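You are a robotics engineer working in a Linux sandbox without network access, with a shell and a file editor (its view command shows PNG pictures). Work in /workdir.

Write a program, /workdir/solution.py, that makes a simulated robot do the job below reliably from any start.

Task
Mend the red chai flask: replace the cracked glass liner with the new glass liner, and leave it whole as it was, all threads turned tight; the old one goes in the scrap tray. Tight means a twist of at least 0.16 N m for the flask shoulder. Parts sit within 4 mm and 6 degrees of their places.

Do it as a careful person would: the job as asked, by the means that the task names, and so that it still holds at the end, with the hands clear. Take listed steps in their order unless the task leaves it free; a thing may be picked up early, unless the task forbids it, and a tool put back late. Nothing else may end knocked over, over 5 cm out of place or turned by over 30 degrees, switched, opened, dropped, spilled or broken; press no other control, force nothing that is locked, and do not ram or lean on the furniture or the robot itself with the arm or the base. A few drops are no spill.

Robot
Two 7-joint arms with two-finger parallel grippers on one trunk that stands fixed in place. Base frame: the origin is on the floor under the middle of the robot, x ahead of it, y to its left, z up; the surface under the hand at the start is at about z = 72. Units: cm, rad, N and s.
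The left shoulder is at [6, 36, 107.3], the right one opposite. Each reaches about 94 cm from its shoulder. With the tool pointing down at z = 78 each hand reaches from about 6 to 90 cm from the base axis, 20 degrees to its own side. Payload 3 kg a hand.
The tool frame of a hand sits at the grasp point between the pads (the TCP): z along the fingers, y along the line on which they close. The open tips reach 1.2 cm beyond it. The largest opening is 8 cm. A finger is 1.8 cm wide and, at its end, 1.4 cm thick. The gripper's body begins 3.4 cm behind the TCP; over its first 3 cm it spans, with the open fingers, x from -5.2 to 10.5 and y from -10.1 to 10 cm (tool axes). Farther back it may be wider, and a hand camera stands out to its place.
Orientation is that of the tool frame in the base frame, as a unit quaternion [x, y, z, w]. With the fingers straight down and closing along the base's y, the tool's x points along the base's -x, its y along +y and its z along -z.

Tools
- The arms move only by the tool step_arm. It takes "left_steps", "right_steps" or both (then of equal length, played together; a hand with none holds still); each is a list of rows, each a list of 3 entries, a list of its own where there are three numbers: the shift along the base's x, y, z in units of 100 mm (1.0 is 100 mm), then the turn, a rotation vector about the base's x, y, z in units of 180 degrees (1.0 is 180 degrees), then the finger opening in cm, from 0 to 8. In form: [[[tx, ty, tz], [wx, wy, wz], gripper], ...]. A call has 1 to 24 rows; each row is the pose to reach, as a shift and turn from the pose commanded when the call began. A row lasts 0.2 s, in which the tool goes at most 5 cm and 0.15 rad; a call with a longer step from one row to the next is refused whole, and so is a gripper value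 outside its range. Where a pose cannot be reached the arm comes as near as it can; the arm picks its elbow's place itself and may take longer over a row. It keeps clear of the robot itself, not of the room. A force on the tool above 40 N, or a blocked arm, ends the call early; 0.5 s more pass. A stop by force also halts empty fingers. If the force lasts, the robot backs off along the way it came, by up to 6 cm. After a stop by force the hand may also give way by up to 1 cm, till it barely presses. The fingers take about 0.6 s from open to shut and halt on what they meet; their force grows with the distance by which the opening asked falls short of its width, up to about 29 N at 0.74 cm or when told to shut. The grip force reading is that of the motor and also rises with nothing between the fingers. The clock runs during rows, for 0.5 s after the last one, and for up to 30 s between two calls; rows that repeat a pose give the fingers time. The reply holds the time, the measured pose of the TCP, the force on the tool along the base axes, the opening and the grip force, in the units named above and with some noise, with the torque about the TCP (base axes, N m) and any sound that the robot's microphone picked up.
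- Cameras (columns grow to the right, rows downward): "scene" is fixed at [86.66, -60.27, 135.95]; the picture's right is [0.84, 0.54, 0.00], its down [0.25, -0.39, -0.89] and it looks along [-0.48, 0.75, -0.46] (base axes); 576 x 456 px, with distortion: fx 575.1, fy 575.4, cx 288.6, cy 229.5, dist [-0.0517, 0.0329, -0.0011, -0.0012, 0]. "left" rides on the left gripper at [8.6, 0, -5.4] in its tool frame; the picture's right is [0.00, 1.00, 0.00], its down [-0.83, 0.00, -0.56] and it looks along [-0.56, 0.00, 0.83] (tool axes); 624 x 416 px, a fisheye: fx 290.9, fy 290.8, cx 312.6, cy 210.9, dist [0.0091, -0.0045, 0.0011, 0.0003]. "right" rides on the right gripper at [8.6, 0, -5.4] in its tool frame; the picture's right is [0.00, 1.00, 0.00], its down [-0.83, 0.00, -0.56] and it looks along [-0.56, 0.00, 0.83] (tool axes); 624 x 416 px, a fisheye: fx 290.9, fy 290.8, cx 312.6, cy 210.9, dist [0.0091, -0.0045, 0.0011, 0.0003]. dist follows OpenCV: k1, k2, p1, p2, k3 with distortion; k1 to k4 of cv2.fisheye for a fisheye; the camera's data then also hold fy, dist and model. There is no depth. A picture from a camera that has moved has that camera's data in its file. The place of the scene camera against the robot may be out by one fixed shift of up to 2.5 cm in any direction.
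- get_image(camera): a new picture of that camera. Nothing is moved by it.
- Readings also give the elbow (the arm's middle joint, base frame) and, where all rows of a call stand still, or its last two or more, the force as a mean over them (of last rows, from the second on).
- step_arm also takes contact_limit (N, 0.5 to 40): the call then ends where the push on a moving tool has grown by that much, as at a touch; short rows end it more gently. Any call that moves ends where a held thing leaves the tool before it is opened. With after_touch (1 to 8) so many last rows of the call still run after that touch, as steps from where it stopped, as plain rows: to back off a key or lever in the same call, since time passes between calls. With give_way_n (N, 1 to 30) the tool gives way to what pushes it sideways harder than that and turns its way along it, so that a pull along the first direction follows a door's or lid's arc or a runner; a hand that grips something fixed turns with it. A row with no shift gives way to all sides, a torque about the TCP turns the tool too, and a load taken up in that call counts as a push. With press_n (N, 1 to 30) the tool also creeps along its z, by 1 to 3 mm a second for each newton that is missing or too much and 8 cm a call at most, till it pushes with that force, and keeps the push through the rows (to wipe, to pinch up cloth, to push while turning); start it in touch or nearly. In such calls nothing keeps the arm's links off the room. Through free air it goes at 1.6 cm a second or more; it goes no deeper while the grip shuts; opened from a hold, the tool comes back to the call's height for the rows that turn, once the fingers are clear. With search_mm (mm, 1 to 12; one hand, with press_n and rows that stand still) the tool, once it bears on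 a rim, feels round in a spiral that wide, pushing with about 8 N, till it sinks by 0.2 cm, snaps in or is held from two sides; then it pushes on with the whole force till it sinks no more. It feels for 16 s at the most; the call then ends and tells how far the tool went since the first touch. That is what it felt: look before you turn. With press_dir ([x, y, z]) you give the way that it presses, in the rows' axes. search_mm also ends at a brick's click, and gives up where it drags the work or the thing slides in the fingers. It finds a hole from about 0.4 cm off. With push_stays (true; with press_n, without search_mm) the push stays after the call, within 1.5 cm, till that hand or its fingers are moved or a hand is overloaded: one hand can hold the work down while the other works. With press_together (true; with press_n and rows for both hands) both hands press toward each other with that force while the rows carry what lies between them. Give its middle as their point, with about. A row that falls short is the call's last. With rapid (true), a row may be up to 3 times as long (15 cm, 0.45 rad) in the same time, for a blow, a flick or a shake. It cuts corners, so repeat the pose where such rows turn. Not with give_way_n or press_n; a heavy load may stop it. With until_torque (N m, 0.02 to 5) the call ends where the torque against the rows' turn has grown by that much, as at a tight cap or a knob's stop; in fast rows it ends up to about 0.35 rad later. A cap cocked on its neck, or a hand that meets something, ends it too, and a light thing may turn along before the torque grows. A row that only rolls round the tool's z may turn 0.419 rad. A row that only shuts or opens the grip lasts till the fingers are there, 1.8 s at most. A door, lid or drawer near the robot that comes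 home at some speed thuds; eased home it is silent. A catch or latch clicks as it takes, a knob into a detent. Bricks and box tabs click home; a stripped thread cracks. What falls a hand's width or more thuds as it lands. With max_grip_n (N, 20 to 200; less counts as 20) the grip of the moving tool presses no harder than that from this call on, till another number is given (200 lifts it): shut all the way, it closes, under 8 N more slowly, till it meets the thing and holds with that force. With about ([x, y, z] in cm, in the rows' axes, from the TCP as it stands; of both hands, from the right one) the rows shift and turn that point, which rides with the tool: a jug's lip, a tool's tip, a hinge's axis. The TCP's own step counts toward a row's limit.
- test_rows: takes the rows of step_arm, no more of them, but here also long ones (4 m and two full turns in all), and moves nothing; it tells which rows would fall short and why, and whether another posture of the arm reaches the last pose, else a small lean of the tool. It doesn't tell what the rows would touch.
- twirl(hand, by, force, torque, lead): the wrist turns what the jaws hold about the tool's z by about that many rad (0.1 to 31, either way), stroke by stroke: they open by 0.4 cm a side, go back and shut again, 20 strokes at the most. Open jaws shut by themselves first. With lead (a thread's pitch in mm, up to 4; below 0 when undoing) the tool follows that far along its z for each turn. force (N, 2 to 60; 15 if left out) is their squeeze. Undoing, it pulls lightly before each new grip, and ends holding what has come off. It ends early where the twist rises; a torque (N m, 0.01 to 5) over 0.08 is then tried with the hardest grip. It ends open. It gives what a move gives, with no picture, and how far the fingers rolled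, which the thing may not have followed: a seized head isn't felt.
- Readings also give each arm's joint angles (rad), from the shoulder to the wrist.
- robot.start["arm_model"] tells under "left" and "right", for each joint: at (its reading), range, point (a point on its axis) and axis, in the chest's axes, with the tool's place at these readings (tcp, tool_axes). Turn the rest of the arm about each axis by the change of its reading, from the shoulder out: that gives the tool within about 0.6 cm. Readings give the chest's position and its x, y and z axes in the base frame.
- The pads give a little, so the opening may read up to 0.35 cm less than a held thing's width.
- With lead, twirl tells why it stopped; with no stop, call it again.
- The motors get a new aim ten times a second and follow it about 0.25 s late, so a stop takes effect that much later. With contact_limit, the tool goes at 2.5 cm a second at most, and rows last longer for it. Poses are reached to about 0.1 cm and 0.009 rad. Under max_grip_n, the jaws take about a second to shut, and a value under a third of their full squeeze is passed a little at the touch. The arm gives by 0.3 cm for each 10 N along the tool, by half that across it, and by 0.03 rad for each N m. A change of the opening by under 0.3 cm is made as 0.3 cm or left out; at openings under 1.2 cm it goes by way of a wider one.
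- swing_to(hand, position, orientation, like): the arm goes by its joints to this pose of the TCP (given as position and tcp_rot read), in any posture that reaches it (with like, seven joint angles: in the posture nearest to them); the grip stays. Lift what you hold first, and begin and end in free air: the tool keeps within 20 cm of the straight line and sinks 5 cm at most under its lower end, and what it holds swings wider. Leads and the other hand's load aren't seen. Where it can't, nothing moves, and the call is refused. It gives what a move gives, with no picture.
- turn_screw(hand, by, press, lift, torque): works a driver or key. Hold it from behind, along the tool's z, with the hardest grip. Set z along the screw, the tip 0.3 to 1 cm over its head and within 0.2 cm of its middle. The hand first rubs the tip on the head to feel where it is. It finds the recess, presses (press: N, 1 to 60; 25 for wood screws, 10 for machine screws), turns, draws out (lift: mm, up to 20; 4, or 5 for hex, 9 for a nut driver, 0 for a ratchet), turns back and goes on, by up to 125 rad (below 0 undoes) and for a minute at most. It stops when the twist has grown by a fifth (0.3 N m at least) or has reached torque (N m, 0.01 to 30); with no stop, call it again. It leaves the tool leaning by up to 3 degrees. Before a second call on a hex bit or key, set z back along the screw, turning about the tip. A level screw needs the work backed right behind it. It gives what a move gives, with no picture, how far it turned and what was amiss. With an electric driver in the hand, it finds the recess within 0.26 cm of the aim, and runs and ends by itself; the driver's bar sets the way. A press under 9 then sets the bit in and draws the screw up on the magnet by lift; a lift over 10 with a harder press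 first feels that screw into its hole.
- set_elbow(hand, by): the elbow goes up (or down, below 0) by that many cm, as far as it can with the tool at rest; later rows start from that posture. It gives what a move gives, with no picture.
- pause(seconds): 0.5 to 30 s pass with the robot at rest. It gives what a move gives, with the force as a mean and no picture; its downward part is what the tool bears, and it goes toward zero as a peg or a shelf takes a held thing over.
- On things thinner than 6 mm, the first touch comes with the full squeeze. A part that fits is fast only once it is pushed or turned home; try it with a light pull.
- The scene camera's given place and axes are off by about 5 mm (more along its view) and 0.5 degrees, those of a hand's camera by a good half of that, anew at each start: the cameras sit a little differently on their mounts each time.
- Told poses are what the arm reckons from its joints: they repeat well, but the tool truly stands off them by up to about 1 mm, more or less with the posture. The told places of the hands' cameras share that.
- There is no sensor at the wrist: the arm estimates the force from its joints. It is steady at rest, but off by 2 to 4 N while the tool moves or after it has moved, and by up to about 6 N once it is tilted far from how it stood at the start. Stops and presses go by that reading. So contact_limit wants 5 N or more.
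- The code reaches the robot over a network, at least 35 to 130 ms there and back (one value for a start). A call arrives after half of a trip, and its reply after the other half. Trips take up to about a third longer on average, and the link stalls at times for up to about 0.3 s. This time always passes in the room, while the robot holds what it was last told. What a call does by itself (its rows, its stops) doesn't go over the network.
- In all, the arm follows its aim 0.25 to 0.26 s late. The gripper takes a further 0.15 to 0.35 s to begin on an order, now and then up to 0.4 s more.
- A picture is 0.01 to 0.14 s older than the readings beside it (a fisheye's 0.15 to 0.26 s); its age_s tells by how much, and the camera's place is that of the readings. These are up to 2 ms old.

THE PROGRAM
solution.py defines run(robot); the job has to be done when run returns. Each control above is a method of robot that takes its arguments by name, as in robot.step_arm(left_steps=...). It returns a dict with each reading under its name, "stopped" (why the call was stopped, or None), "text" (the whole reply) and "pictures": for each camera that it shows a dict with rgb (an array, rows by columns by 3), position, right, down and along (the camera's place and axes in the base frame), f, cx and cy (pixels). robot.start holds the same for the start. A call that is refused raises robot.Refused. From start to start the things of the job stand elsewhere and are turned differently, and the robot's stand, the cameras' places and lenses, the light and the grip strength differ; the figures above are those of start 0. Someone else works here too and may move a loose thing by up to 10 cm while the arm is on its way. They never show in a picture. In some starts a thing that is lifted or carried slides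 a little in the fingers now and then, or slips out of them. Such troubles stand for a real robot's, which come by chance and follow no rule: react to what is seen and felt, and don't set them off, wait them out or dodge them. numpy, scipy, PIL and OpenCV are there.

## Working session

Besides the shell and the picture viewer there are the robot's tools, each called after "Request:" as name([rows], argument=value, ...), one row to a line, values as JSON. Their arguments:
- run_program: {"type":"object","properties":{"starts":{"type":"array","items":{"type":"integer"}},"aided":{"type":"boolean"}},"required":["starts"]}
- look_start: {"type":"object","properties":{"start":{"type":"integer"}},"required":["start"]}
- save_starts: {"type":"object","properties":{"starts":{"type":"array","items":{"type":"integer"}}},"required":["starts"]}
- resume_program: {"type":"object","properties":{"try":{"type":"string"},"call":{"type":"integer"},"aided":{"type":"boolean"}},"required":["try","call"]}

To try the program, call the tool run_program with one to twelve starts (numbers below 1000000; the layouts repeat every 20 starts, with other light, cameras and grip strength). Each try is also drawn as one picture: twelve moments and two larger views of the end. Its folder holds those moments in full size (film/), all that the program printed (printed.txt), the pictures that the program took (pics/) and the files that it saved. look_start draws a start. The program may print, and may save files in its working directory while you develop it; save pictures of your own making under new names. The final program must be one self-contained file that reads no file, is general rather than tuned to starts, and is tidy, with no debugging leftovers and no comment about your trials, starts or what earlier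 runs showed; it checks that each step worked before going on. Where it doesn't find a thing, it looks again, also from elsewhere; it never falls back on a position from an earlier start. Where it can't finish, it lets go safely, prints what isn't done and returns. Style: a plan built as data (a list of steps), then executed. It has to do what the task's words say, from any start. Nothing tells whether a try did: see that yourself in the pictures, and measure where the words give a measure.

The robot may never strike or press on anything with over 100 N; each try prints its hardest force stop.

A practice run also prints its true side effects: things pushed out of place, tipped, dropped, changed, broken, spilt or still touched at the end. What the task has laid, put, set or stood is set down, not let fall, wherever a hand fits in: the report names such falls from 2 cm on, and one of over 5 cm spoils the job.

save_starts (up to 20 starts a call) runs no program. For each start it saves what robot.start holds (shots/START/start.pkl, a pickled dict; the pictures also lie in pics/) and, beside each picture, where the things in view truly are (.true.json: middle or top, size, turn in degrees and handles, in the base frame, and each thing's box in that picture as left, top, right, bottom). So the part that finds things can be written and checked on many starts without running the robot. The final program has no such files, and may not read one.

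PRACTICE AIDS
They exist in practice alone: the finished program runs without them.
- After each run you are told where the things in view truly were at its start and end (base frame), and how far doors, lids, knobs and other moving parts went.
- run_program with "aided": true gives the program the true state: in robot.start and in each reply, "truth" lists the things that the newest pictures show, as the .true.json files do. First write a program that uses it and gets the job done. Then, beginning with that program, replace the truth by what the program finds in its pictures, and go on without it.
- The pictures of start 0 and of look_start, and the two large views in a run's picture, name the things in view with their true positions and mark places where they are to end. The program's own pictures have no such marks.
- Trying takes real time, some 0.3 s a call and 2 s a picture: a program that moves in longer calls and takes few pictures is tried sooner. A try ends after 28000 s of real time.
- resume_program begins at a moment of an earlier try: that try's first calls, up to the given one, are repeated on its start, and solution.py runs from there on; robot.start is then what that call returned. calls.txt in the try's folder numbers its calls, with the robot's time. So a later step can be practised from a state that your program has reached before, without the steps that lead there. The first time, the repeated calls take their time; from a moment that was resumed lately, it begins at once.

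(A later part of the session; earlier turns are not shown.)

```bash
cd /workdir && wc -l main.py && sed -n 1,420p main.py
```

```text
934 main.py
"""Mend the chai flask: swap its cracked glass liner for the new one and close it up again.

The right hand steadies the flask by its handle and carries the new liner; the left hand does the rest.
Every part is round, so each is found as a set of circles in the pictures of the hand cameras.
Units are cm, degrees and N. A pose is (x, y, z, yaw, pitch); a part's place is the middle of its top rim.
"""
from contextlib import suppress
from dataclasses import dataclass

import cv2
import numpy as np
from scipy.spatial.transform import Rotation

TABLE = 72.0
OPEN = 8.0
LOOK_HEIGHT = 8.3           # of the grasp point over a part that is being measured
TRAVEL_Z = 98.5             # empty fingers pass over everything at this height
TRAY_SIZE = np.array([20.0, 11.0])
TRAY_RIM, TRAY_FLOOR = 3.5, 0.4
HANDLE_REACH, HANDLE_HEIGHT, HANDLE_WIDTH = 6.8, 7.3, 1.15
HOLD_PITCH = 10.0
THREAD_PITCH_MM, THREAD_LENGTH = 4, 0.78
TIGHT_TORQUE = 0.25
FINGERTIP = 1.2              # beyond the grasp point


@dataclass(frozen=True)
class Grip:
    depth: float            # of the grasp point under the part's top rim
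    width: float            # of what lies between the fingers
    squeeze: float          # the opening asked for, which holds firmly without crushing
    opening: float = OPEN   # of the fingers as they come and go
    side: float = 0.0       # of the grasp point off the part's axis, along the closing line

    @property
    def top(self):
        """The middle of the part's top in the tool's axes."""
        return np.array([0.0, -self.side, -self.depth])


@dataclass(frozen=True)
class Part:
    name: str
    height: float           # from its foot to its top rim
    radius: float
    seat: float             # height of its top rim over the table in the whole flask
    rims: tuple             # circular edges: radius, depth under the top, visible arc (0 faces the camera)
    tints: tuple            # colour, inner and outer radius, depth under the top
    grip: Grip = Grip(0.0, 0.0, 0.0)
    knob: float = 0.0       # what stands above the top rim


LINER_RIMS, NECK_GRIP = ((1.35, 0.02, 0, 360), (1.9, 0.05, 0, 360)), Grip(0.8, 3.7, 3.35)
CASING = Part("casing", 14.0, 3.6, 14.0,
              ((3.12, 0.0, -100, 100), (3.42, 0.0, 0, 360)), (("red", 3.1, 3.4, 0.0),))
CUP = Part("cup", 5.9, 3.1, 22.7,
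           ((2.84, 0.0, 0, 360), (3.12, 0.38, -120, 120), (3.12, 6.0, -50, 50)), (("red", 0.0, 1.0, 5.2),),
           Grip(2.4, 6.2, 5.95))
SHOULDER = Part("shoulder", 7.4, 3.7, 20.0,
                ((1.8, 0.0, -110, 110), (2.8, 0.15, 0, 360), (1.25, -1.65, 70, 290)),
                (("red", 0.0, 0.9, -1.2), ("grey", 2.0, 2.6, 0.0)),
                Grip(1.1, 5.5, 5.25), knob=1.9)
RING = Part("seal ring", 1.3, 2.2, 18.2,
            ((1.27, 0.0, 0, 360), (2.22, 0.0, 0, 360), (2.22, 1.3, -60, 60)), (("orange", 1.4, 2.1, 0.0),),
            Grip(-0.15, 4.4, 4.1))
OLD_LINER = Part("cracked liner", 17.2, 2.9, 17.8, LINER_RIMS, (("dark", 0.0, 1.2, 0.0),), NECK_GRIP)
NEW_LINER = Part("new liner", 17.2, 2.9, 17.8, LINER_RIMS,
                 (("steel", 0.0, 1.25, 0.0), ("white", 1.45, 1.8, 0.0), ("glint", 1.45, 1.8, 0.0),
                  ("shade", 0.9, 1.25, 0.0), ("shade", 2.0, 2.3, 0.0)), NECK_GRIP)
WALL_GRIP = Grip(-0.65, 1.1, 0.85, opening=2.0, side=1.66)     # off a neck, the soft ring stays round only in this grip


class Failure(Exception):
    """A step cannot be finished."""


class Dropped(Failure):
    """The held part has left the fingers."""


def heading(angle):
    return np.array([np.cos(np.radians(angle)), np.sin(np.radians(angle))])


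def turned(offsets, angle):
    """Level offsets, turned about the vertical."""
    return offsets[..., :1] * heading(angle) + offsets[..., 1:2] * heading(angle + 90)


def apart(a, b):
    return np.hypot(a[..., 0] - b[0], a[..., 1] - b[1])


def grid(low, high, step, z=0.0):
    x, y = np.meshgrid(np.arange(low[0], high[0] + 1e-6, step), np.arange(low[1], high[1] + 1e-6, step))
    return np.dstack([x, y, np.full_like(x, z)])


# ---------------------------------------------------------------- pictures

def blur(image, sigma):
    return cv2.GaussianBlur(np.asarray(image, np.float32), (0, 0), sigma)


def grow(image, cells):
    return cv2.dilate(image, cv2.getStructuringElement(cv2.MORPH_ELLIPSE, (2 * int(cells) + 1,) * 2))


def correlate(image, kernel):
    return cv2.filter2D(np.ascontiguousarray(image), -1, kernel.astype(np.float32), borderType=cv2.BORDER_CONSTANT)


def edge_field(image, sigma):
    """Cosine and sine of twice the edge normal, about 1 long on an edge whatever its contrast."""
    smooth = blur(image, sigma)
    gx, gy = (cv2.Sobel(smooth, cv2.CV_32F, dx, 1 - dx, scale=1 / 8) for dx in (1, 0))
    xx, yy, xy = (gx * gx).sum(-1), (gy * gy).sum(-1), (gx * gy).sum(-1)
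    return np.dstack([xx - yy, 2 * xy]) / (2 * blur(xx + yy, 3 * sigma) + 2 * (0.04 / sigma) ** 2)[..., None]


def colour_masks(image):
    """Colour classes, judged against the wood of the table so that light and colour cast drop out."""
    red, green, blue = cv2.split(blur(image, 1.0))
    layers = np.dstack([red - green - (green - blue), red - blue, green])
    woody = (layers[..., 1] > 0.12) & (abs(layers[..., 0] - 0.06) < 0.12) & (green > np.log(60))
    wood = np.median(layers[woody], axis=0) if woody.any() else np.array([0.05, 0.35, 4.8], np.float32)
    hue, warmth, light = cv2.split(layers - wood)
    grey = (warmth < -0.2) & (abs(hue) < 0.2)
    return {
        "wood": (abs(hue) < 0.09) & (warmth > -0.17) & (warmth < 0.25) & (light > -0.7) & (light < 0.45),
        "brown": (hue > -0.09) & (hue < 0.6) & (warmth > -0.17) & (warmth < 0.7) & (light > -0.8),
        "red": (hue > 0.5) & (warmth - hue < 0.2),
        "orange": (warmth - hue > 0.8) & (warmth + hue > 0.2),
        "grey": grey,
        "white": grey & (light > 0),
        "steel": grey & (light < 0.4),
        "dark": light < -0.7,
        "glint": blue > blur(blue, 7) + 0.06,
        "shade": blue < blur(blue, 7) - 0.03,
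    }


class View:
    """A picture of a hand camera, with the camera's place corrected by its hand's calibration."""

    def __init__(self, picture, hand):
        self.hand = hand
        self.axes = np.array([picture[key] for key in ("right", "down", "along")], float)
        self.told_place = np.array(picture["position"], float)
        self.focal = np.array([picture["f"], picture["fy"]])
        self.middle = np.array([picture["cx"], picture["cy"]])
        self.bend = [*picture["dist"][::-1], 1]
        self.image = np.log(np.asarray(picture["rgb"], np.float32) + 6)
        self.edges = edge_field(self.image, 0.9)
        self.colours = colour_masks(self.image)

    @property
    def eye(self):
        return self.told_place + self.hand.camera_shift @ self.axes

    def pixels(self, points):
        p = (points - self.eye) @ self.axes.T
        r = np.hypot(p[..., 0], p[..., 1]) + 1e-9
        angle = np.arctan2(r, p[..., 2])
        scale = angle * np.polyval(self.bend, angle * angle) / r
        return p[..., :2] * scale[..., None] * self.focal + self.middle

    def read(self, layer, points):
        """The values of a picture layer where a two-dimensional array of points appears."""
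        uv = self.pixels(points).astype(np.float32)
        return cv2.remap(np.asarray(layer, np.float32), uv[..., 0], uv[..., 1], cv2.INTER_LINEAR)

    def shows(self, colour, points):
        return self.read(self.colours[colour], points)


def rim_support(view, part, poses):
    """How well the part's rims lie on edges, for rows of x, y, z and the lean toward x and y."""
    axis = np.column_stack([poses[:, 3:], np.ones(len(poses))])
    axis /= np.linalg.norm(axis, axis=1, keepdims=True)
    toward = view.eye - poses[:, :3]
    toward -= axis * (toward * axis).sum(1, keepdims=True)
    toward /= np.linalg.norm(toward, axis=1, keepdims=True)
    radius, depth, angle = np.array([(r, d, a) for r, d, first, last in part.rims
                                     for a in np.radians(np.arange(first + 3, last, 6))]).T[..., None]
    outward = np.cos(angle) * toward[:, None] + np.sin(angle) * np.cross(axis, toward)[:, None]
    points = poses[:, None, :3] - depth * axis[:, None] + radius * outward
    du, dv = np.moveaxis(view.pixels(points + 0.05 * np.cross(axis[:, None], outward)) - view.pixels(points), -1, 0)
    edges = view.read(view.edges, points)
    return ((edges[..., 0] * (dv * dv - du * du) - edges[..., 1] * 2 * du * dv) / (du * du + dv * dv + 1e-12)).mean(1)


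def fit(view, part, start, spread):
    """The pose near `start` that the rims support best, and that support. Rows of `spread` span the search."""
    rng = np.random.default_rng(0)
    pose, spread = np.pad(start, (0, 5 - len(start))), np.array(spread, float)
    for count in (1500,) + (240,) * 9:
        trials = pose + rng.standard_normal((count, len(spread))) @ spread
        trials[0] = pose
        best = trials[np.argsort(-rim_support(view, part, trials))[:20]]
        pose = best[0] if count > 240 else best[:8].mean(0)
        spread = (best - pose) / 4
    return pose, rim_support(view, part, pose[None])[0]


def fit_level(view, part, place):
    pose, support = fit(view, part, place, np.eye(5)[:2] * 0.15)
    return pose[:3], support


def fit_height(view, part, place):
    """Like fit_level, but the part's size in the picture tells its height as well."""
    ray = (place - view.eye) / np.linalg.norm(place - view.eye)
    pose, support = fit(view, part, place, np.vstack([np.eye(5)[:2] * 0.12, np.r_[0.6 * ray, 0, 0]]))
    return pose[:3], support


def likeness(view, part, plane):
    """For each point of a level 1 mm grid, how much the picture looks like the part's top being there."""
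    offsets = grid((-4, -4), (4, 4), 0.1)
    distance, angle = apart(offsets, (0, 0)), np.arctan2(offsets[..., 1], offsets[..., 0])
    band = sum(np.exp(-((distance - r) / 0.06) ** 2) for r, depth, _, _ in part.rims if abs(depth) < 0.2)
    cosine, sine = cv2.split(edge_field(view.read(view.image, plane), 1.0))
    score = 0
    for sector in range(5):
        arc = band * ((angle + np.pi) // (0.4 * np.pi) % 5 == sector)
        arc /= arc.sum()
        score += np.sqrt((correlate(cosine, arc * np.cos(2 * angle)) + correlate(sine, arc * np.sin(2 * angle))).clip(0)) / 5
    score = score ** 2
    for colour, inner, outer, depth in part.tints:
        patch = (distance >= inner) & (distance <= outer)
        score *= np.clip(correlate(view.shows(colour, plane - [0, 0, depth]), patch / patch.sum()) / 0.65, 0, 1)
    return score


def locate(view, part, near, reach):
    """The place of the upright part within `reach` of `near` and at its height, or None."""
    plane = grid(near - reach - 4, near + reach + 4, 0.1, near[2])
    score = likeness(view, part, plane) * (apart(plane, near) < reach)
    if score.max() < 0.08:
        return None
    place, support = fit_level(view, part, plane.reshape(-1, 3)[score.argmax()])
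    return place if support > 0.33 else None


def spot_in_views(views, part, near, reach):
    """The rough place on which several views agree, or None."""
    plane = grid(near - reach, near + reach, 0.1, near[2])
    score = blur(sum(grow(np.maximum(likeness(view, part, plane), 0), 4) for view in views), 3)
    return plane.reshape(-1, 3)[score.argmax()] if score.max() > 0.04 * len(views) else None


def find_flask(views):
    """The rough place of the cup, as the top of a red column with a white collar, or None."""
    stripes = (("red", 3), ("red", 7), ("red", 11), ("white", 14.5), ("red", 19), ("red", 21.5))
    score = blur(np.mean([view.shows(colour, CELLS + [0, 0, z]) for view in views for colour, z in stripes], 0), 2)
    return CELLS.reshape(-1, 3)[score.argmax()] + [0, 0, CUP.seat] if score.max() > 0.35 else None


def find_handle(views, axis):
    """The direction in which the red handle stands off the flask's axis, or None."""
    reach, height = np.array([(4.8, 11.0), (5.6, 11.0), (6.4, 10.6), (7.0, 9.5), (7.0, 8.0), (7.0, 6.5), (7.0, 5.0)]).T
    angles = np.arange(-180.0, 180.0)
    score = np.zeros(len(angles))
    for sideways, weight in ((-1.3, -1), (-0.3, 1), (0, 1), (0.3, 1), (1.3, -1)):
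        level = np.array([turned(np.column_stack([reach, np.full_like(reach, sideways)]), a) for a in angles])
        points = np.dstack([level + axis[:2], np.tile(TABLE + height, (len(angles), 1))])
        for view in views:
            eye = view.eye[:2] - axis[:2]
            beside_body = abs(level @ [eye[1], -eye[0]]) > (CASING.radius + 0.4) * apart(level, eye)
            score += weight * (view.shows("red", points) * beside_body).mean(1)
    score = sum(np.roll(score, k) for k in range(-3, 4)) / 7
    return angles[score.argmax()] if score.max() > 0.8 else None


def find_tray(views, near, reach):
    """The middle and the heading of the grey tray, by the outline of its rim, or None."""
    plane = grid(near - reach - 12, near + reach + 12, 0.2, TABLE + TRAY_RIM)
    edges = np.mean([blur(edge_field(view.read(view.image, plane), 1.0), 1.0) for view in views], axis=0)
    wood = np.mean([view.shows("wood", plane) for view in views], axis=0)
    grey = np.mean([view.shows("steel", plane) for view in views], axis=0)
    offsets = grid((-13, -13), (13, 13), 0.2)
    best, found = 0.07, None
    for angle in range(-90, 90, 3):
        beyond = abs(turned(offsets, -angle)) - TRAY_SIZE / 2
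        out = beyond.max(-1)
        rim = (abs(out + 0.1) < 0.25) * np.where(beyond[..., 0] > beyond[..., 1], 1, -1)
        along = heading(2 * angle)
        score = correlate(edges[..., 0] * float(along[0]) + edges[..., 1] * float(along[1]), rim / abs(rim).sum())
        inside, around = (out < -0.4) & (out > -2.5), (out > 0.4) & (out < 1.6)
        score = score.clip(0) * correlate(grey, inside / inside.sum()) * np.sqrt(correlate(wood, around / around.sum()).clip(0))
        score *= apart(plane, near) < reach
        if score.max() > best:
            best, found = score.max(), (plane.reshape(-1, 3)[score.argmax()], angle)
    return found


# ---------------------------------------------------------------- the table

CELL = 0.5
CELLS = grid((10, -70), (105, 60), CELL, TABLE)


def at_cells(layer, points):
    index = np.rint((points[..., :2] - CELLS[0, 0, :2]) / CELL).astype(int)
    return layer[index[..., 1].clip(0, len(layer) - 1), index[..., 0].clip(0, layer.shape[1] - 1)]


def box_cells(middle, angle, size):
    return (abs(turned(CELLS[..., :2] - middle[:2], -angle)) < np.array(size) / 2).all(-1)


def map_table(views, movable):
    """The table top and the clutter on it; the cells under the `movable` things count as bare."""
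    def votes(colour, height):
        return sum(view.shows(colour, CELLS + [0, 0, height]) for view in views)

    bare = ((votes("wood", 0) > 2.5) | movable).astype(np.uint8)
    outlines, _ = cv2.findContours(cv2.morphologyEx(bare, cv2.MORPH_OPEN, np.ones((5, 5))),
                                   cv2.RETR_EXTERNAL, cv2.CHAIN_APPROX_SIMPLE)
    top = cv2.fillConvexPoly(np.zeros_like(bare), cv2.convexHull(max(outlines, key=cv2.contourArea)), 1)
    inland = cv2.distanceTransform(top, cv2.DIST_L2, 5) * CELL
    clutter = ((votes("brown", 0) < 2.5) & (inland > 2)) | ((votes("brown", 6) < 1.5) & (inland > 6))
    return inland > 0, clutter & ~movable


def hand_outline(hand, places, yaws, load):
    """The underside of the hand and its load at these places: pairs of points and height over the grasp point."""
    def patch(low, high):
        return grid(low, high, 1.0).reshape(-1, 3)[:, :2]

    def disc(radius):
        points = patch((-radius, -radius), (radius, radius))
        return np.vstack([points[apart(points, (0, 0)) < radius], [radius * heading(a) for a in range(0, 360, 20)]])

    def placed(offsets):
        return places[:, None] + np.einsum("nk,kim->mni", offsets, [heading(yaws), heading(yaws + 90)])

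    back = hand.shoulder - places
    wrists = places + 9 * back / np.linalg.norm(back, axis=1, keepdims=True)
    outline = [(placed(patch((-10.5, -10), (5.5, 10))), 3.4), (placed(patch((-1, -6.5), (1, 6.5))), -1.2),
               (wrists[:, None] + disc(6), 14.0)]
    if load:
        outline.append((places[:, None] + disc(load.radius + hand.held_by.side), -FINGERTIP + 0.5 - load.height))
    return outline


def lowest_pass(heights, outline, gap):
    """The lowest height of the grasp point at which the outline keeps `gap` sideways from all that stands there."""
    tops = np.where(heights > 0, heights + 1.0, -10).astype(np.float32)
    tops = grow(tops, gap / CELL)
    return TABLE + np.max([at_cells(tops, points).max(1) - level for points, level in outline], axis=0)


def elbow_room(heights, outline, z):
    """The widest gap, up to 4 cm, that the outline keeps from everything with the grasp point at height z."""
    return sum(0.5 * (lowest_pass(heights, outline, gap) <= z) for gap in np.arange(0.5, 4.1, 0.5))


# ---------------------------------------------------------------- the hands

def attitude(yaw, pitch):
    """The fingers point `pitch` below level; when they point down at yaw 0, the camera is on the robot's side."""
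    out, (c, s) = heading(yaw), heading(pitch)
    x, z = np.array([*(-out * s), c]), np.array([*(-out * c), -s])
    return Rotation.from_matrix(np.column_stack([x, np.cross(z, x), z]))


class Hand:
    def __init__(self, robot, readings, side):
        self.robot, self.readings, self.side = robot, readings, side
        self.sign = 1 if side == "left" else -1
        self.shoulder = np.array([6.0, 36.0 * self.sign])
        self.yaws = self.sign * np.arange(-180.0, 46.0, 15.0)
        self.opening = OPEN
        self.camera_shift = np.zeros(3)
        self.load = self.held_by = self.first_seen = None
        self.heard = ""

    @property
    def position(self):
        return np.array(self.readings[f"{self.side}_position"], float)

    @property
    def rotation(self):
        return Rotation.from_quat(self.readings[f"{self.side}_tcp_rot"])

    @property
    def width(self):
        return self.readings[f"{self.side}_gripper_width"]

    @property
    def pose(self):
        x, y, z = self.rotation.as_matrix().T
        joints = np.degrees(self.readings[f"{self.side}_joint angles"])
        wound = self.sign * (joints[6] - joints[0] - joints[2])
        yaw = wound + (np.degrees(np.arctan2(-y[0], y[1])) - wound + 180) % 360 - 180
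        return np.array([*self.position, yaw, np.degrees(np.arctan2(-z[2], x[2]))])

    def call(self, control, **arguments):
        """Use a control and return why it stopped early, or an empty string."""
        reply = getattr(self.robot, control)(**arguments)
        self.readings.update(reply)
        self.heard += reply.get("heard", "")
        stopped = reply["stopped"] or ""
        if self.load and "left the tool" in stopped:
            raise Dropped(f"the {self.load.name} slipped out of the fingers")
        return stopped

    def follow(self, path, step=3.5, touch=None):
        """Go through the poses of `path`, by at most `step` a row. False if a touch of `touch` N or a block ended it."""
        path = np.vstack([self.pose, path])
        legs = np.diff(path, axis=0)
        marks = np.r_[0, np.cumsum(np.maximum(np.linalg.norm(legs[:, :3], axis=1) / step,
                                              np.linalg.norm(legs[:, 3:], axis=1) / 7.0) + 1e-6)]
        paces = np.ones(int(marks[-1]) + 2)
        paces[[0, -1]] = 0.5
        poses = np.column_stack([np.interp(np.cumsum(paces) / paces.sum() * marks[-1], marks, c) for c in path.T])
        for first in range(0, len(poses), 24):
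            rows = [[list((pose[:3] - self.position) / 10),
```

```bash
cd /workdir && sed -n 420,900p main.py
```

```text
            rows = [[list((pose[:3] - self.position) / 10),
                     list((attitude(*pose[3:]) * self.rotation.inv()).as_rotvec() / np.pi), self.opening]
                    for pose in poses[first:first + 24]]
            if self.call("step_arm", **{f"{self.side}_steps": rows}, **({"contact_limit": touch} if touch else {})):
                return False
        return True

    def move(self, pose, step=3.5, touch=None):
        return self.follow([np.r_[pose, self.pose[len(pose):]]], step, touch)

    def move_z(self, z, step=3.5, touch=None):
        return self.move([*self.position[:2], z], step, touch)

    def travel(self, place, yaw):
        """Take the empty hand, pointing down, over everything to a place."""
        goal, start = np.array([*place, yaw, 90.0]), self.pose
        path = [goal]
        if apart(start, goal) > 2 or abs(start[3] - yaw) > 10:
            path = [np.r_[end[:2], max(end[2], TRAVEL_Z), end[3:]] for end in (start, goal)] + path
        for pose in path:
            if np.abs((pose - self.pose) / [1, 1, 1, 10, 10]).max() > 0.25 and not self.follow([pose]):
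                break
        if np.linalg.norm(self.position - place) > 1:
            raise Failure(f"the {self.side} hand cannot get to {np.round(place, 1)}")

    def rest(self):
        self.travel([44, 36 * self.sign, 108], 0)

    def grip(self, *openings):
        self.opening = openings[-1]
        self.call("step_arm", **{f"{self.side}_steps": [[[0, 0, 0], [0, 0, 0], w] for w in (*openings, self.opening)]})

    def release(self, opening=OPEN):
        self.load = None
        if self.width < opening - 0.3:
            self.grip(opening)

    @property
    def gripping(self):
        return self.readings[f"{self.side}_grip_force"] > 4 and self.width > 0.5

    def twirl(self, **arguments):
        self.opening = OPEN
        return self.call("twirl", hand=self.side, **arguments)

    def look(self):
        return View(self.robot.get_image(camera=self.side)["pictures"][self.side], self)

    def see_load(self):
        """The load's top and axis in the tool's axes, as the camera shows them, or None."""
        view, up = self.look(), self.rotation.apply([0, 0, -1])
        start = np.r_[self.position + self.rotation.apply(self.held_by.top), up[:2] / up[2]]
        best, support = None, 0.35
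        for slide in np.arange(0, self.held_by.depth + FINGERTIP, 0.6):
            pose, fitted = fit(view, self.load, start - np.r_[slide * up, 0, 0], np.diag([0.2, 0.2, 0.3, 0.04, 0.04]))
            if fitted > support:
                best, support = pose, fitted + 0.05
        if best is None:
            return None
        return self.rotation.inv().apply([best[:3] - self.position, np.r_[best[3:], 1] / np.hypot(np.hypot(*best[3:]), 1)])

    def pose_for(self, place, yaw):
        """The pose of the hand that stands its load upright at `place`, allowing for any slide in the fingers."""
        if not self.gripping:
            raise Dropped(f"the {self.load.name} is no longer in the fingers")
        top, pitch, seen = self.held_by.top, 90.0, self.see_load()
        if seen is not None and self.first_seen is not None:
            slide, lean = seen - self.first_seen
            if np.linalg.norm(slide) > 0.3 or abs(lean[0]) > 0.03:
                top, pitch = top + slide * [1, 0, 1], np.degrees(np.arccos(lean[0]))
        return np.r_[place - attitude(yaw, pitch).apply(top), yaw, pitch]


# ---------------------------------------------------------------- the job

class Job:
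    def __init__(self, robot):
        readings = dict(robot.start)
        self.left, self.right = Hand(robot, readings, "left"), Hand(robot, readings, "right")
        self.stack = [CASING, OLD_LINER, RING, SHOULDER, CUP]       # what is in the flask, from the bottom up
        self.loose = {}                                             # the places of the other parts
        self.axis = self.handle = self.tray = self.table = self.clutter = None
        self.held = False

    # What stands where.

    def place_of(self, part):
        return self.loose[part] if part in self.loose else np.r_[self.axis, TABLE + part.seat]

    def handle_cells(self, start, end, width):
        return box_cells(self.axis + (start + end) / 2 * heading(self.handle), self.handle, (end - start, width))

    def corridor(self):
        """The cells that the right hand needs to hold the handle."""
        return self.handle_cells(0, 10, 9) | self.handle_cells(9.5, 41, 21)

    def heights(self, without=None):
        """The height of what stands on each cell of the table."""
        layers = [12.0 * self.clutter, TRAY_RIM * box_cells(*self.tray, TRAY_SIZE), 12.0 * self.handle_cells(0, 8, 2),
                  19.0 * self.held * self.handle_cells(10, 41, 21)]
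        for part in [*self.stack, *self.loose]:
            if part is not without:
                place = self.place_of(part)
                layers.append((place[2] + part.knob - TABLE) * (apart(CELLS, place) < part.radius + 0.3))
        return np.max(layers, axis=0)

    def yaw_at(self, hand, part, place, grip):
        """The turn of the hand that leaves it the most room at this place."""
        if self.held and apart(place, self.axis) < 2:
            return self.handle + 90
        places = place[:2] + grip.side * heading(hand.yaws + 90).T
        heights = self.heights(without=part) * (apart(CELLS, place) > 4.2)
        room = elbow_room(heights, hand_outline(hand, places, hand.yaws, None), place[2] - grip.depth)
        return hand.yaws[np.argmax(np.minimum(room, 3) - abs(hand.yaws) / 200)]

    def parking(self, hand, part, aside=0):
        """A free place on the table for the part, at least `aside` from the flask toward the hand's own side."""
        heights = np.maximum(self.heights(without=part), 18.0 * (apart(CELLS, self.tray[0]) < OLD_LINER.radius))
        free = self.table & (heights == 0) & ~self.corridor()
        space = cv2.distanceTransform(free.astype(np.uint8), cv2.DIST_L2, 5) * CELL - part.radius
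        reach = apart(CELLS, hand.shoulder)
        fits = (space > 1) & (reach > 30) & (reach < 76) & (hand.sign * (CELLS[..., 1] - self.axis[1]) > aside)
        spots = CELLS[::3, ::3][fits[::3, ::3]]
        if not len(spots):
            raise Failure(f"there is no room on the table for the {part.name}")
        places, yaws = np.repeat(spots, len(hand.yaws), axis=0), np.tile(hand.yaws, len(spots))
        room = elbow_room(heights, hand_outline(hand, places[:, :2], yaws, None), TABLE + part.height - part.grip.depth)
        inland = cv2.distanceTransform(self.table.astype(np.uint8), cv2.DIST_L2, 5) * CELL
        merit = (np.minimum(room, 3) + np.minimum(at_cells(space, places), 3) / 2 + np.minimum(at_cells(inland, places), 16) / 4
                 - apart(places, hand.position) / 30 - abs(yaws) / 200)
        if room[merit.argmax()] < 1:
            raise Failure(f"there is no room for the hand to set the {part.name} down")
        return places[merit.argmax()] + [0, 0, part.height]

    # Finding things.

    def survey(self):
        """Look at the table from both sides, and calibrate both hand cameras on the cup."""
        views = []
        for shift in ((0, 0, 0), (6, 5, 4), (-2, -5, -2)):
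            for hand in (self.left, self.right):
                for place, yaw in (((36, 22, 110), 0), ((52, 25, 110), -90)):
                    hand.travel(np.add(place, shift) * [1, hand.sign, 1], yaw * hand.sign)
                    views.append(hand.look())
                hand.rest()
            cup = find_flask(views[-4:])
            if cup is None:
                continue
            self.axis = cup[:2]
            for hand in (self.right, self.left):
                close = self.calibrate(hand)
                views += close
                hand.rest()
            self.handle = find_handle(close, self.axis)
            self.tray = find_tray(views, cup, 35)
            liner = spot_in_views(views[-10:-6], NEW_LINER, np.r_[self.axis, TABLE + NEW_LINER.height], 45)
            if self.handle is not None and self.tray and liner is not None:
                self.loose[NEW_LINER] = liner
                movable = (box_cells(*self.tray, TRAY_SIZE + 4) | self.handle_cells(0, 10, 7)
                           | (apart(CELLS, self.axis) < 6) | (apart(CELLS, liner) < 5))
                self.table, self.clutter = map_table(views, movable)
                return
        raise Failure("the flask, the new liner and the tray are not all in sight")

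    def calibrate(self, hand):
        """Find the shift of the hand's camera that makes the cup stand in one place from three sides."""
        for _ in range(4):
            hand.camera_shift = np.zeros(3)
            views, rows, seen = [], [], []
            for yaw in hand.sign * np.array([45, -45, -135]):
                place = self.place_of(CUP)
                hand.travel(place + [0, 0, LOOK_HEIGHT], yaw)
                view = hand.look()
                place = locate(view, CUP, place, 12)
                if place is not None:
                    self.axis = place[:2]
                    views.append(view)
                    rows.append(np.column_stack([np.eye(3)[:, :2], -view.axes.T]))
                    seen.append(fit_height(view, CUP, place)[0] - [0, 0, place[2]])
            if len(views) == 3:
                answer = np.linalg.lstsq(np.vstack(rows), np.hstack(seen), rcond=None)[0]
                if abs(np.vstack(rows) @ answer - np.hstack(seen)).max() < 0.3:
                    self.axis, hand.camera_shift = answer[:2], answer[2:]
                    return views
        raise Failure(f"the {hand.side} camera does not see the cup steadily")

    def sight(self, hand, part, grip=None):
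        """Measure the part from right above it, following it if it has been moved; leaves the hand there."""
        place, misses = self.place_of(part), 0
        for _ in range(10):
            yaw = self.yaw_at(hand, part, place, grip or part.grip)
            over = place + [0, 0, LOOK_HEIGHT]
            if misses:
                over = np.r_[place[:2] + 3 * heading(120 * misses), max(over[2], TRAVEL_Z) + misses]
            hand.travel(over, yaw - hand.sign * 50 * (misses % 3))
            seen = locate(hand.look(), part, place, 3 if self.held and part in self.stack else 13)
            if seen is None:
                misses += 1
                if misses > 5:
                    break
                continue
            if part in self.loose:
                self.loose[part] = seen
            else:
                self.axis = seen[:2]
            if not misses and apart(seen, place) < 1:
                return seen
            place, misses = seen, 0
        raise Failure(f"the {part.name} is not in sight")

    # Handling parts.

    def grasp(self, hand, part, grip=None):
        grip = grip or part.grip
        for _ in range(5):
            hand.release()
            place = self.sight(hand, part, grip)
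            hand.move(place + [0, 0, part.knob + 3], step=2)
            seen, support = fit_level(hand.look(), part, place)
            if support > 0.37 and apart(seen, place) < 0.5:
                goal = place - hand.rotation.apply(grip.top)
                hand.opening = grip.opening
                hand.move([*goal[:2], place[2] + part.knob + 2.5], step=0.5)
                hand.move(goal + [0, 0, 1.0], step=0.5, touch=9)
                hand.move(goal, step=0.1, touch=6)
                if abs(hand.position[2] - goal[2]) < 0.25:
                    hand.grip(*(grip.squeeze + np.array([1.05, 0.7, 0.35, 0])))
                    if hand.gripping and hand.width < grip.width + 0.35:
                        hand.held_by = grip
                        return
                    hand.release(grip.opening)
            hand.move_z(place[2] + part.knob + 3, step=0.5)
        raise Failure(f"the {part.name} cannot be gripped")

    def take(self, hand, part):
        """From now on the gripped part is the hand's load."""
        hand.load = part
        if self.loose.pop(part, None) is None:
            self.stack.remove(part)
        hand.first_seen = hand.see_load()

    def fetch(self, hand, part, grip=None):
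        self.grasp(hand, part, grip)
        self.take(hand, part)

    def carry(self, hand, place, yaw):
        """Take the load to above a place, as low as the things on the way allow even if it slides in the fingers."""
        start, share = hand.pose, np.linspace(0, 1, 50)
        end = place[:2] + hand.held_by.side * heading(yaw + 90)
        way, yaws = start[:2] + share[:, None] * (end - start[:2]), start[3] + share * (yaw - start[3])
        z = lowest_pass(self.heights(), hand_outline(hand, way, yaws, hand.load), 1.5).max()
        z = max(z, TABLE + FINGERTIP + 0.5 + hand.load.height, start[2])
        if not (hand.move_z(z, step=1.0) and hand.move([*end, z, yaw], step=2.0)):
            raise Failure(f"the {hand.load.name} meets something on its way")

    def lower(self, hand, place, yaw):
        """Lower the load until it rests at the place; where it bears on a rim, try a little to the side."""
        pace = 0.25 if apart(place, self.axis) < 2 else 0.5
        for nudge in [np.zeros(2)] * 2 + [reach * heading(a) for reach in (0.25, 0.45) for a in range(0, 360, 90)]:
            goal = hand.pose_for(place + np.r_[nudge, 0], yaw)
            hand.move([*goal[:2], hand.position[2], *goal[3:]])
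            if hand.move([*goal[:2], goal[2] + 1.3], step=pace, touch=9):
                hand.move([*goal[:2], goal[2] - 0.4], step=0.1, touch=7)
            if hand.position[2] < goal[2] + 0.35:
                return
            hand.move_z(hand.position[2] + 1.0, step=0.3)
        raise Failure(f"the {hand.load.name} does not go down to its place")

    def put(self, hand, place, seated=False):
        """Set the load down and see it stand there."""
        part, grip = hand.load, hand.held_by
        yaw = self.yaw_at(hand, part, place, grip)
        self.carry(hand, place, yaw)
        for _ in range(4):
            self.lower(hand, place, yaw)
            if grip is RING.grip:
                hand.move_z(hand.position[2] + 0.15)        # or the opening fingertips would drag the cup
            let_go_at = hand.position + hand.rotation.apply(grip.top)
            hand.grip(grip.opening)
            hand.move_z(place[2] + part.knob + 2.5, step=0.5)
            if grip is WALL_GRIP:
                hand.grip(grip.squeeze)                     # feel whether the ring clings to the inner finger
            if not hand.gripping:
                break
        else:
            raise Failure(f"the {part.name} clings to the fingers")
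        hand.release()
        if seated:
            self.stack.append(part)
        else:
            self.loose[part] = place
        error = (self.sight(hand, part) - let_go_at)[:2] @ heading(yaw + 90)
        if abs(error) < 0.3 and grip is not WALL_GRIP and abs(hand.pose[3] - yaw) < 5:
            hand.camera_shift[0] -= 0.4 * error

    def recover(self):
        """Find a part again that has slipped out of the fingers."""
        hand = self.left if self.left.load else self.right
        part, near = hand.load, hand.position[:2]
        hand.release()
        hand.move_z(max(hand.position[2], TRAVEL_Z))
        hand.look()
        if apart(near, self.axis) < 3:
            self.stack.append(part)
        else:
            self.loose[part] = np.r_[near, TABLE + part.height]
        self.sight(hand, part)

    # The steps.

    def clear_handle(self):
        """Stand the new liner aside if the right hand needs its place."""
        hand = self.right
        place = self.sight(hand, NEW_LINER)
        if (self.corridor() & (apart(CELLS, place) < NEW_LINER.radius + 1.5)).any():
            spot = self.parking(hand, NEW_LINER, aside=15)
            self.fetch(hand, NEW_LINER)
            self.put(hand, spot)

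    def hold_flask(self):
        """The right hand takes the handle from the side while the left camera watches from above."""
        hand, top = self.right, self.stack[-1]

        def pose(reach, z, pitch=HOLD_PITCH):
            return [*(self.axis + reach * heading(self.handle)), z, self.handle, pitch]

        for _ in range(3):
            self.left.rest()
            self.sight(hand, top)
            axis = self.axis
            hand.move_z(103)
            hand.opening = 4.0
            hand.follow([pose(13, 102, 60), pose(13, 99)])
            hand.move(pose(11.5, TABLE + HANDLE_HEIGHT), step=1.0, touch=12)
            self.sight(self.left, top)
            if apart(self.axis, axis) < 0.7 and hand.move(pose(HANDLE_REACH, TABLE + HANDLE_HEIGHT), step=0.5, touch=10):
                hand.grip(0)
                if abs(hand.width - HANDLE_WIDTH) < 0.3:
                    self.held = True
                    self.sight(self.left, top)
                    return
            self.let_go()
        raise Failure("the handle cannot be gripped")

    def let_go(self):
        hand = self.right
        self.left.rest()
        hand.grip(4.0)
        self.held = False
        yaw = hand.pose[3]
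        back = hand.position[:2] + 5 * heading(yaw)
        hand.move(back, step=1.5)
        hand.follow([[*back, 99, yaw, HOLD_PITCH], [*back, 102, yaw, 60], [*back, 103, 0, 90]])

    def take_off_cup(self):
        hand = self.left
        self.fetch(hand, CUP)
        if CUP not in self.loose and apart(hand.position, self.axis) < 2:
            hand.grip(0)
            clear = hand.position[2] + 1.5
            if not any(hand.move_z(clear, step=0.2) for _ in range(3)):
                raise Failure("the cup does not come off")
            hand.grip(CUP.grip.squeeze)
        self.put(hand, self.parking(hand, CUP))

    def take_off_shoulder(self):
        hand = self.left
        for _ in range(3):
            self.grasp(hand, SHOULDER)
            hand.twirl(by=-16, force=25, lead=-THREAD_PITCH_MM)
            hand.grip(SHOULDER.grip.squeeze)
            if hand.move_z(hand.position[2] + 1.2, step=0.15, touch=10):
                self.take(hand, SHOULDER)
                self.put(hand, self.parking(hand, SHOULDER))
                return
        raise Failure("the shoulder does not come off")

    def take_off_ring(self):
        self.fetch(self.left, RING)
        self.put(self.left, self.loose[CUP] + [0, 0, RING.height])

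    def find_tray_again(self, hand):
        self.tray = find_tray([hand.look()], self.tray[0], 12) or self.tray
        return np.r_[self.tray[0][:2], TABLE + TRAY_FLOOR + OLD_LINER.height]

    def scrap_old_liner(self):
        hand = self.left
        hand.travel([*self.tray[0][:2], TRAVEL_Z], 0)
        place = self.find_tray_again(hand)
        for _ in range(3):
            self.fetch(hand, OLD_LINER)
            self.carry(hand, place, self.yaw_at(hand, OLD_LINER, place, NECK_GRIP))
            self.put(hand, self.find_tray_again(hand))
            place = self.find_tray_again(hand)
            if apart(place, self.loose[OLD_LINER]) < 2:
                return
        raise Failure("the cracked liner is not in the scrap tray")

    def insert_new_liner(self):
        hand = self.right
        self.sight(hand, CASING)
        self.fetch(hand, NEW_LINER)
        self.carry(hand, self.axis + [0, -11], 0)
        hand.move_z(TABLE + CASING.seat + NEW_LINER.height + 1.7, step=1.0)
        seen = locate(hand.look(), CASING, self.place_of(CASING), 12)
        if seen is not None and apart(seen, self.axis) > 0.5:
            self.axis = seen[:2]
        self.put(hand, self.place_of(NEW_LINER), seated=True)

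    def put_on_ring(self):
        hand = self.left
        for _ in range(3):
            self.sight(hand, NEW_LINER)
            neck = self.place_of(RING)
            self.fetch(hand, RING, WALL_GRIP)
            self.put(hand, neck, seated=True)
            pose, support = fit(hand.look(), RING, self.place_of(RING), np.diag([0.25, 0.25, 0.15, 0.15, 0.15]))
            if support > 0.5 and np.hypot(*pose[3:]) < 0.1 and apart(pose, neck) < 0.6:
                return
            self.take_off_ring()
        raise Failure("the seal ring does not sit flat on the neck")

    def screw_on_shoulder(self):
        hand = self.left
        for _ in range(3):
            self.sight(hand, CASING)
            self.fetch(hand, SHOULDER)
            self.put(hand, self.place_of(SHOULDER) + [0, 0, THREAD_LENGTH])
            before = fit_height(hand.look(), SHOULDER, self.loose[SHOULDER])[0]
            self.grasp(hand, SHOULDER)
            del self.loose[SHOULDER]
            self.stack.append(SHOULDER)
            stops = [hand.twirl(by=by, force=20, lead=THREAD_PITCH_MM, torque=TIGHT_TORQUE) for by in (20, 8)]
            hand.release()
            place = self.sight(hand, SHOULDER)
            sunk = before[2] - fit_height(hand.look(), SHOULDER, place)[0][2]
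            print("sunk", round(sunk, 2), round(before[2], 2))
            if "torque" in stops[-1] and sunk > THREAD_LENGTH / 2:
                return
            self.take_off_shoulder()
        raise Failure("the shoulder does not screw down tight")

    def push_on_cup(self):
        hand = self.left
        self.fetch(hand, CUP)
        self.put(hand, self.place_of(CUP), seated=True)
        top = self.place_of(CUP) + [0, 0, FINGERTIP]
        hand.opening = 1.5
        hand.move(top + [0, 0, 1.2], step=1.0)
        hand.heard = ""
        for force in (8, 18, 27, 36):
            hand.move([*top[:2], max(top[2] - 1.6, hand.position[2] - 2.2)], step=0.1, touch=force)
            if "snap" in hand.heard:
                break
        else:
            raise Failure("the cup does not snap on")
        hand.opening = OPEN
        self.sight(hand, CUP)

    def finish(self):
        self.right.rest()

    def give_up(self, troubles):
        """Set down whatever is held and take the hands away, as far as that can be done."""
        for hand in (self.left, self.right):
            with suppress(*troubles):
                if hand.load:
                    self.put(hand, self.parking(hand, hand.load))
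            with suppress(*troubles):
                if hand.load:
                    hand.move_z(TABLE + FINGERTIP, step=0.3, touch=8)
            with suppress(*troubles):
                if hand.pose[4] < 45:
                    self.let_go()
                hand.release()
                hand.rest()


PLAN = [
    ("find the flask, the new liner and the scrap tray", Job.survey),
    ("clear the way to the handle", Job.clear_handle),
```

```bash
cd /workdir && sed -n 900,1500p main.py; cat dbg.py; cat mk.sh lg.sh
```

```text
    ("clear the way to the handle", Job.clear_handle),
    ("hold the flask by its handle", Job.hold_flask),
    ("take the cup off", Job.take_off_cup),
    ("unscrew the shoulder", Job.take_off_shoulder),
    ("take the seal ring off", Job.take_off_ring),
    ("put the cracked liner in the scrap tray", Job.scrap_old_liner),
    ("let go of the handle", Job.let_go),
    ("put the new liner in", Job.insert_new_liner),
    ("hold the flask again", Job.hold_flask),
    ("put the seal ring back", Job.put_on_ring),
    ("screw the shoulder on tight", Job.screw_on_shoulder),
    ("push the cup on", Job.push_on_cup),
    ("let go of the flask", Job.let_go),
    ("take the hands away", Job.finish),
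]


def run(robot):
    job = Job(robot)
    for index, (_, step) in enumerate(PLAN):
        try:
            for _ in range(5):
                try:
                    step(job)
                    break
                except Dropped as slip:
                    print(slip)
                    job.recover()
            else:
                raise Failure("the part keeps slipping")
        except (Failure, robot.Refused) as trouble:
            job.give_up((Failure, robot.Refused))
            print(f"Stopped, as {trouble}. Not done: " + "; ".join(name for name, _ in PLAN[index:]) + ".")
            return
    print("The flask is mended.")


# ================= debug wrapper (not part of the final program)
import pickle as _pk, sys as _sys, traceback as _tb
_NAMES = {"casing": "flask casing", "cup": "red flask cup", "shoulder": "flask shoulder", "seal ring": "seal ring",
          "cracked liner": "cracked glass liner", "new liner": "new glass liner"}
_L = dict(lines=[], pics=[], n=0, t=0, truth={})
def _log(*a):
    _L['lines'].append(f"{_L['n']:3d} {_L['t']:6.1f} " + ' '.join(str(x) for x in a))
def _f(v, k=2):
    return 'None' if v is None else '[' + ' '.join(f'{x:.{k}f}' for x in np.ravel(v)) + ']'
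def _true_top(part, truth):
    for t in truth or []:
        if t['name'] == _NAMES[part.name]:
            c = np.array(t['centre'], float); c[2] = t['foot_top_z'][1]
            if part.name == 'casing': c[:2] -= 2.0 * heading(t['yaw'])
            return c
def _stack():
    f = _sys._getframe(2); out = []
    while f:
        if isinstance(f.f_locals.get('self'), Job) and not f.f_code.co_name.startswith('<'): out.append(f.f_code.co_name)
        f = f.f_back
    return '/'.join(out[::-1])
class _Spy:
    def __init__(s, r): s.r = r; s.start = r.start; s.Refused = r.Refused; s.last = dict(r.start)
    def __getattr__(s, name):
        def call(**kw):
            rep = getattr(s.r, name)(**kw); _L['n'] += 1; s.last.update(rep); _L['t'] = s.last['time_s']
            if name == 'get_image':
                h = kw['camera']; pic = rep['pictures'][h]; truth = rep.get('truth') or []
                _L['pics'].append(dict(n=_L['n'], hand=h, tag=_stack(), truth=truth, pic={k: v for k, v in pic.items() if k != 'rgb'},
                                       pos=s.last.get(h + '_position'), rot=s.last.get(h + '_tcp_rot'), width=s.last.get(h + '_gripper_width')))
                _L['now'] = truth
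                for t in truth:
                    o = _L['truth'].get(t['name'])
                    if o and 'centre' in t and (np.linalg.norm(np.array(o['centre']) - t['centre']) > 0.25 or abs(o.get('tilt', 0) - t.get('tilt', 0)) > 1):
                        _log('      T', t['name'], o['centre'], '->', t['centre'], 'yaw', t.get('yaw'), 'tilt', t.get('tilt'))
                        _L['truth'][t['name']] = t
                    if not o: _L['truth'][t['name']] = t
            else:
                h = kw.get('hand') or ('left' if 'left_steps' in kw else 'right')
                extra = {k: v for k, v in kw.items() if not k.endswith('_steps') and k != 'hand'}
                said = [l for l in rep['text'].split('\n') if not l.startswith(('left', 'right', 'chest', 'time', 'stopped', 'stops so far'))]
                _log(_stack(), h[0], '' if name == 'step_arm' else name, _f(rep[h + '_position']), 'w', rep[h + '_gripper_width'], rep[h + '_grip_force'],
                     'F', _f(rep[h + '_ft_force'], 0), extra or '', ('STOP ' + rep['stopped'][:90]) if rep['stopped'] else '', said or '')
            return rep
        return call
_locate = locate
def locate(view, part, near, reach):
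    p = _locate(view, part, near, reach); t = _true_top(part, _L.get('now'))
    e = _L['pics'][-1]; e['part'] = part.name; e['near'] = near; e['reach'] = reach; e['found'] = p
    _log('   locate', part.name, _f(p), 'err', _f(None if p is None or t is None else p - t),
         'sup %.2f' % (0 if p is None else rim_support(view, part, np.r_[p, 0, 0][None])[0]))
    return p
_look = Hand.look
def _look2(self):
    v = _look(self); _L['pics'][-1].update(shift=self.camera_shift.copy(), load=self.load and self.load.name)
    return v
_call = Hand.call
def _call2(self, control, **kw):
    try:
        return _call(self, control, **kw)
    finally:
        if self.load and _SPY_LOAD:
            _L['extra'] = _L.get('extra', 0) + 1
            _look2(self); _L['pics'][-1]['spy'] = True
            t = _true_top(self.load, _L.get('now')); tt = [x for x in _L.get('now') or [] if x['name'] == _NAMES[self.load.name]]
            if t is not None:
                off = t - self.position - self.rotation.apply(self.held_by.top)
                if np.linalg.norm(off) > 0.3 or tt[0]['tilt'] > 1: _log('   INHAND', self.load.name, _f(off), 'tilt', tt[0]['tilt'])
Hand.call = _call2
_SPY_LOAD = False
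_pose_for = Hand.pose_for
def _pose_for2(self, place, yaw):
    g = _pose_for(self, place, yaw); t = _true_top(self.load, _L.get('now')); tt = [x for x in _L.get('now') or [] if x['name'] == _NAMES[self.load.name]]
    est = attitude(*g[3:]).inv().apply(place - g[:3]) - self.held_by.top
    off = None if t is None else self.rotation.inv().apply(t - self.position) - self.held_by.top
    if est.any() and np.linalg.norm(est) > 0.01 or g[4] != 90 or off is not None and (np.linalg.norm(off) > 0.3 or tt[0]['tilt'] > 1):
        _log('   INHAND', self.load.name, 'est', _f(est), 'pitch %.1f' % g[4], 'true', _f(off), 'tilt', tt and tt[0]['tilt'])
    return g
Hand.pose_for = _pose_for2
Hand.look = _look2
_RESUME = None
_STATES = []
_PARTS = {p.name: p for p in (CASING, CUP, SHOULDER, RING, OLD_LINER, NEW_LINER)}
def _save(job, name):
    d = {k: v for k, v in vars(job).items() if k not in ('left', 'right', 'stack', 'loose')}
    _STATES.append(dict(step=name, n=_L['n'], d=d, stack=[p.name for p in job.stack], loose={p.name: v for p, v in job.loose.items()},
                        hands={h.side: (h.camera_shift.copy(), h.opening) for h in (job.left, job.right)}))
def _load(job, st):
    vars(job).update(st['d']); job.stack = [_PARTS[n] for n in st['stack']]; job.loose = {_PARTS[n]: v for n, v in st['loose'].items()}
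    if isinstance(job.tray, list): job.tray = tuple(job.tray)
    for h in (job.left, job.right): h.camera_shift, h.opening = st['hands'][h.side]
    _L['n'] = st['n']
def _wrap(name, step):
    def f(job, *a):
        if _L.get('state'): _load(job, _L.pop('state'))
        _save(job, name); _log('=====', name); step(job, *a)
    return f
_run = run
def run(robot):
    import time; t0 = time.time()
    if _RESUME:
        st = [x for x in _pk.load(open(_RESUME[0] + '/states.pkl', 'rb')) if x['n'] == _RESUME[1]][-1]
        _L['state'] = st
        if len(_RESUME) == 2: PLAN[:] = PLAN[[p[0] for p in PLAN].index(st['step']):]
    PLAN[:] = [(p[0], _wrap(p[0], p[1]), *p[2:]) for p in PLAN]
    try:
        _run(_Spy(robot))
    except Exception:
        _tb.print_exc(file=_sys.stdout)
    finally:
        _log('real time', round(time.time() - t0), 'cpu', round(time.process_time()))
        open('log.txt', 'w').write('\n'.join(_L['lines']) + '\n')
        _pk.dump(_L['pics'], open('pics.pkl', 'wb')); _pk.dump(_STATES, open('states.pkl', 'wb'))
#!/bin/bash
cat main.py dbg.py "$@" > solution.py && python3 -c "import ast;ast.parse(open('solution.py').read())"
#!/bin/bash
# lg.sh RUN FROM TO : compact log
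awk -v a=${2:-0} -v b=${3:-9999} '$1>=a && $1<=b' runs/$1*/log.txt | sed -e 's/insert_new_liner/ins/;s/take_off_/off_/;s/clear_handle/clr/;s/hold_flask/hold/;s/scrap_old_liner/scrap/;s/put_on_ring/ring/;s/screw_on_shoulder/screw/;s/push_on_cup/cup/' -e "s/{'contact_limit': \([0-9]*\)}/L\1/;s/stopped in row \([0-9]*\) ([a-z]* hand): /r\1 /;s/the force on the tool changed.*/touch/" | tr -s ' ' | cut -c1-${4:-170}
```

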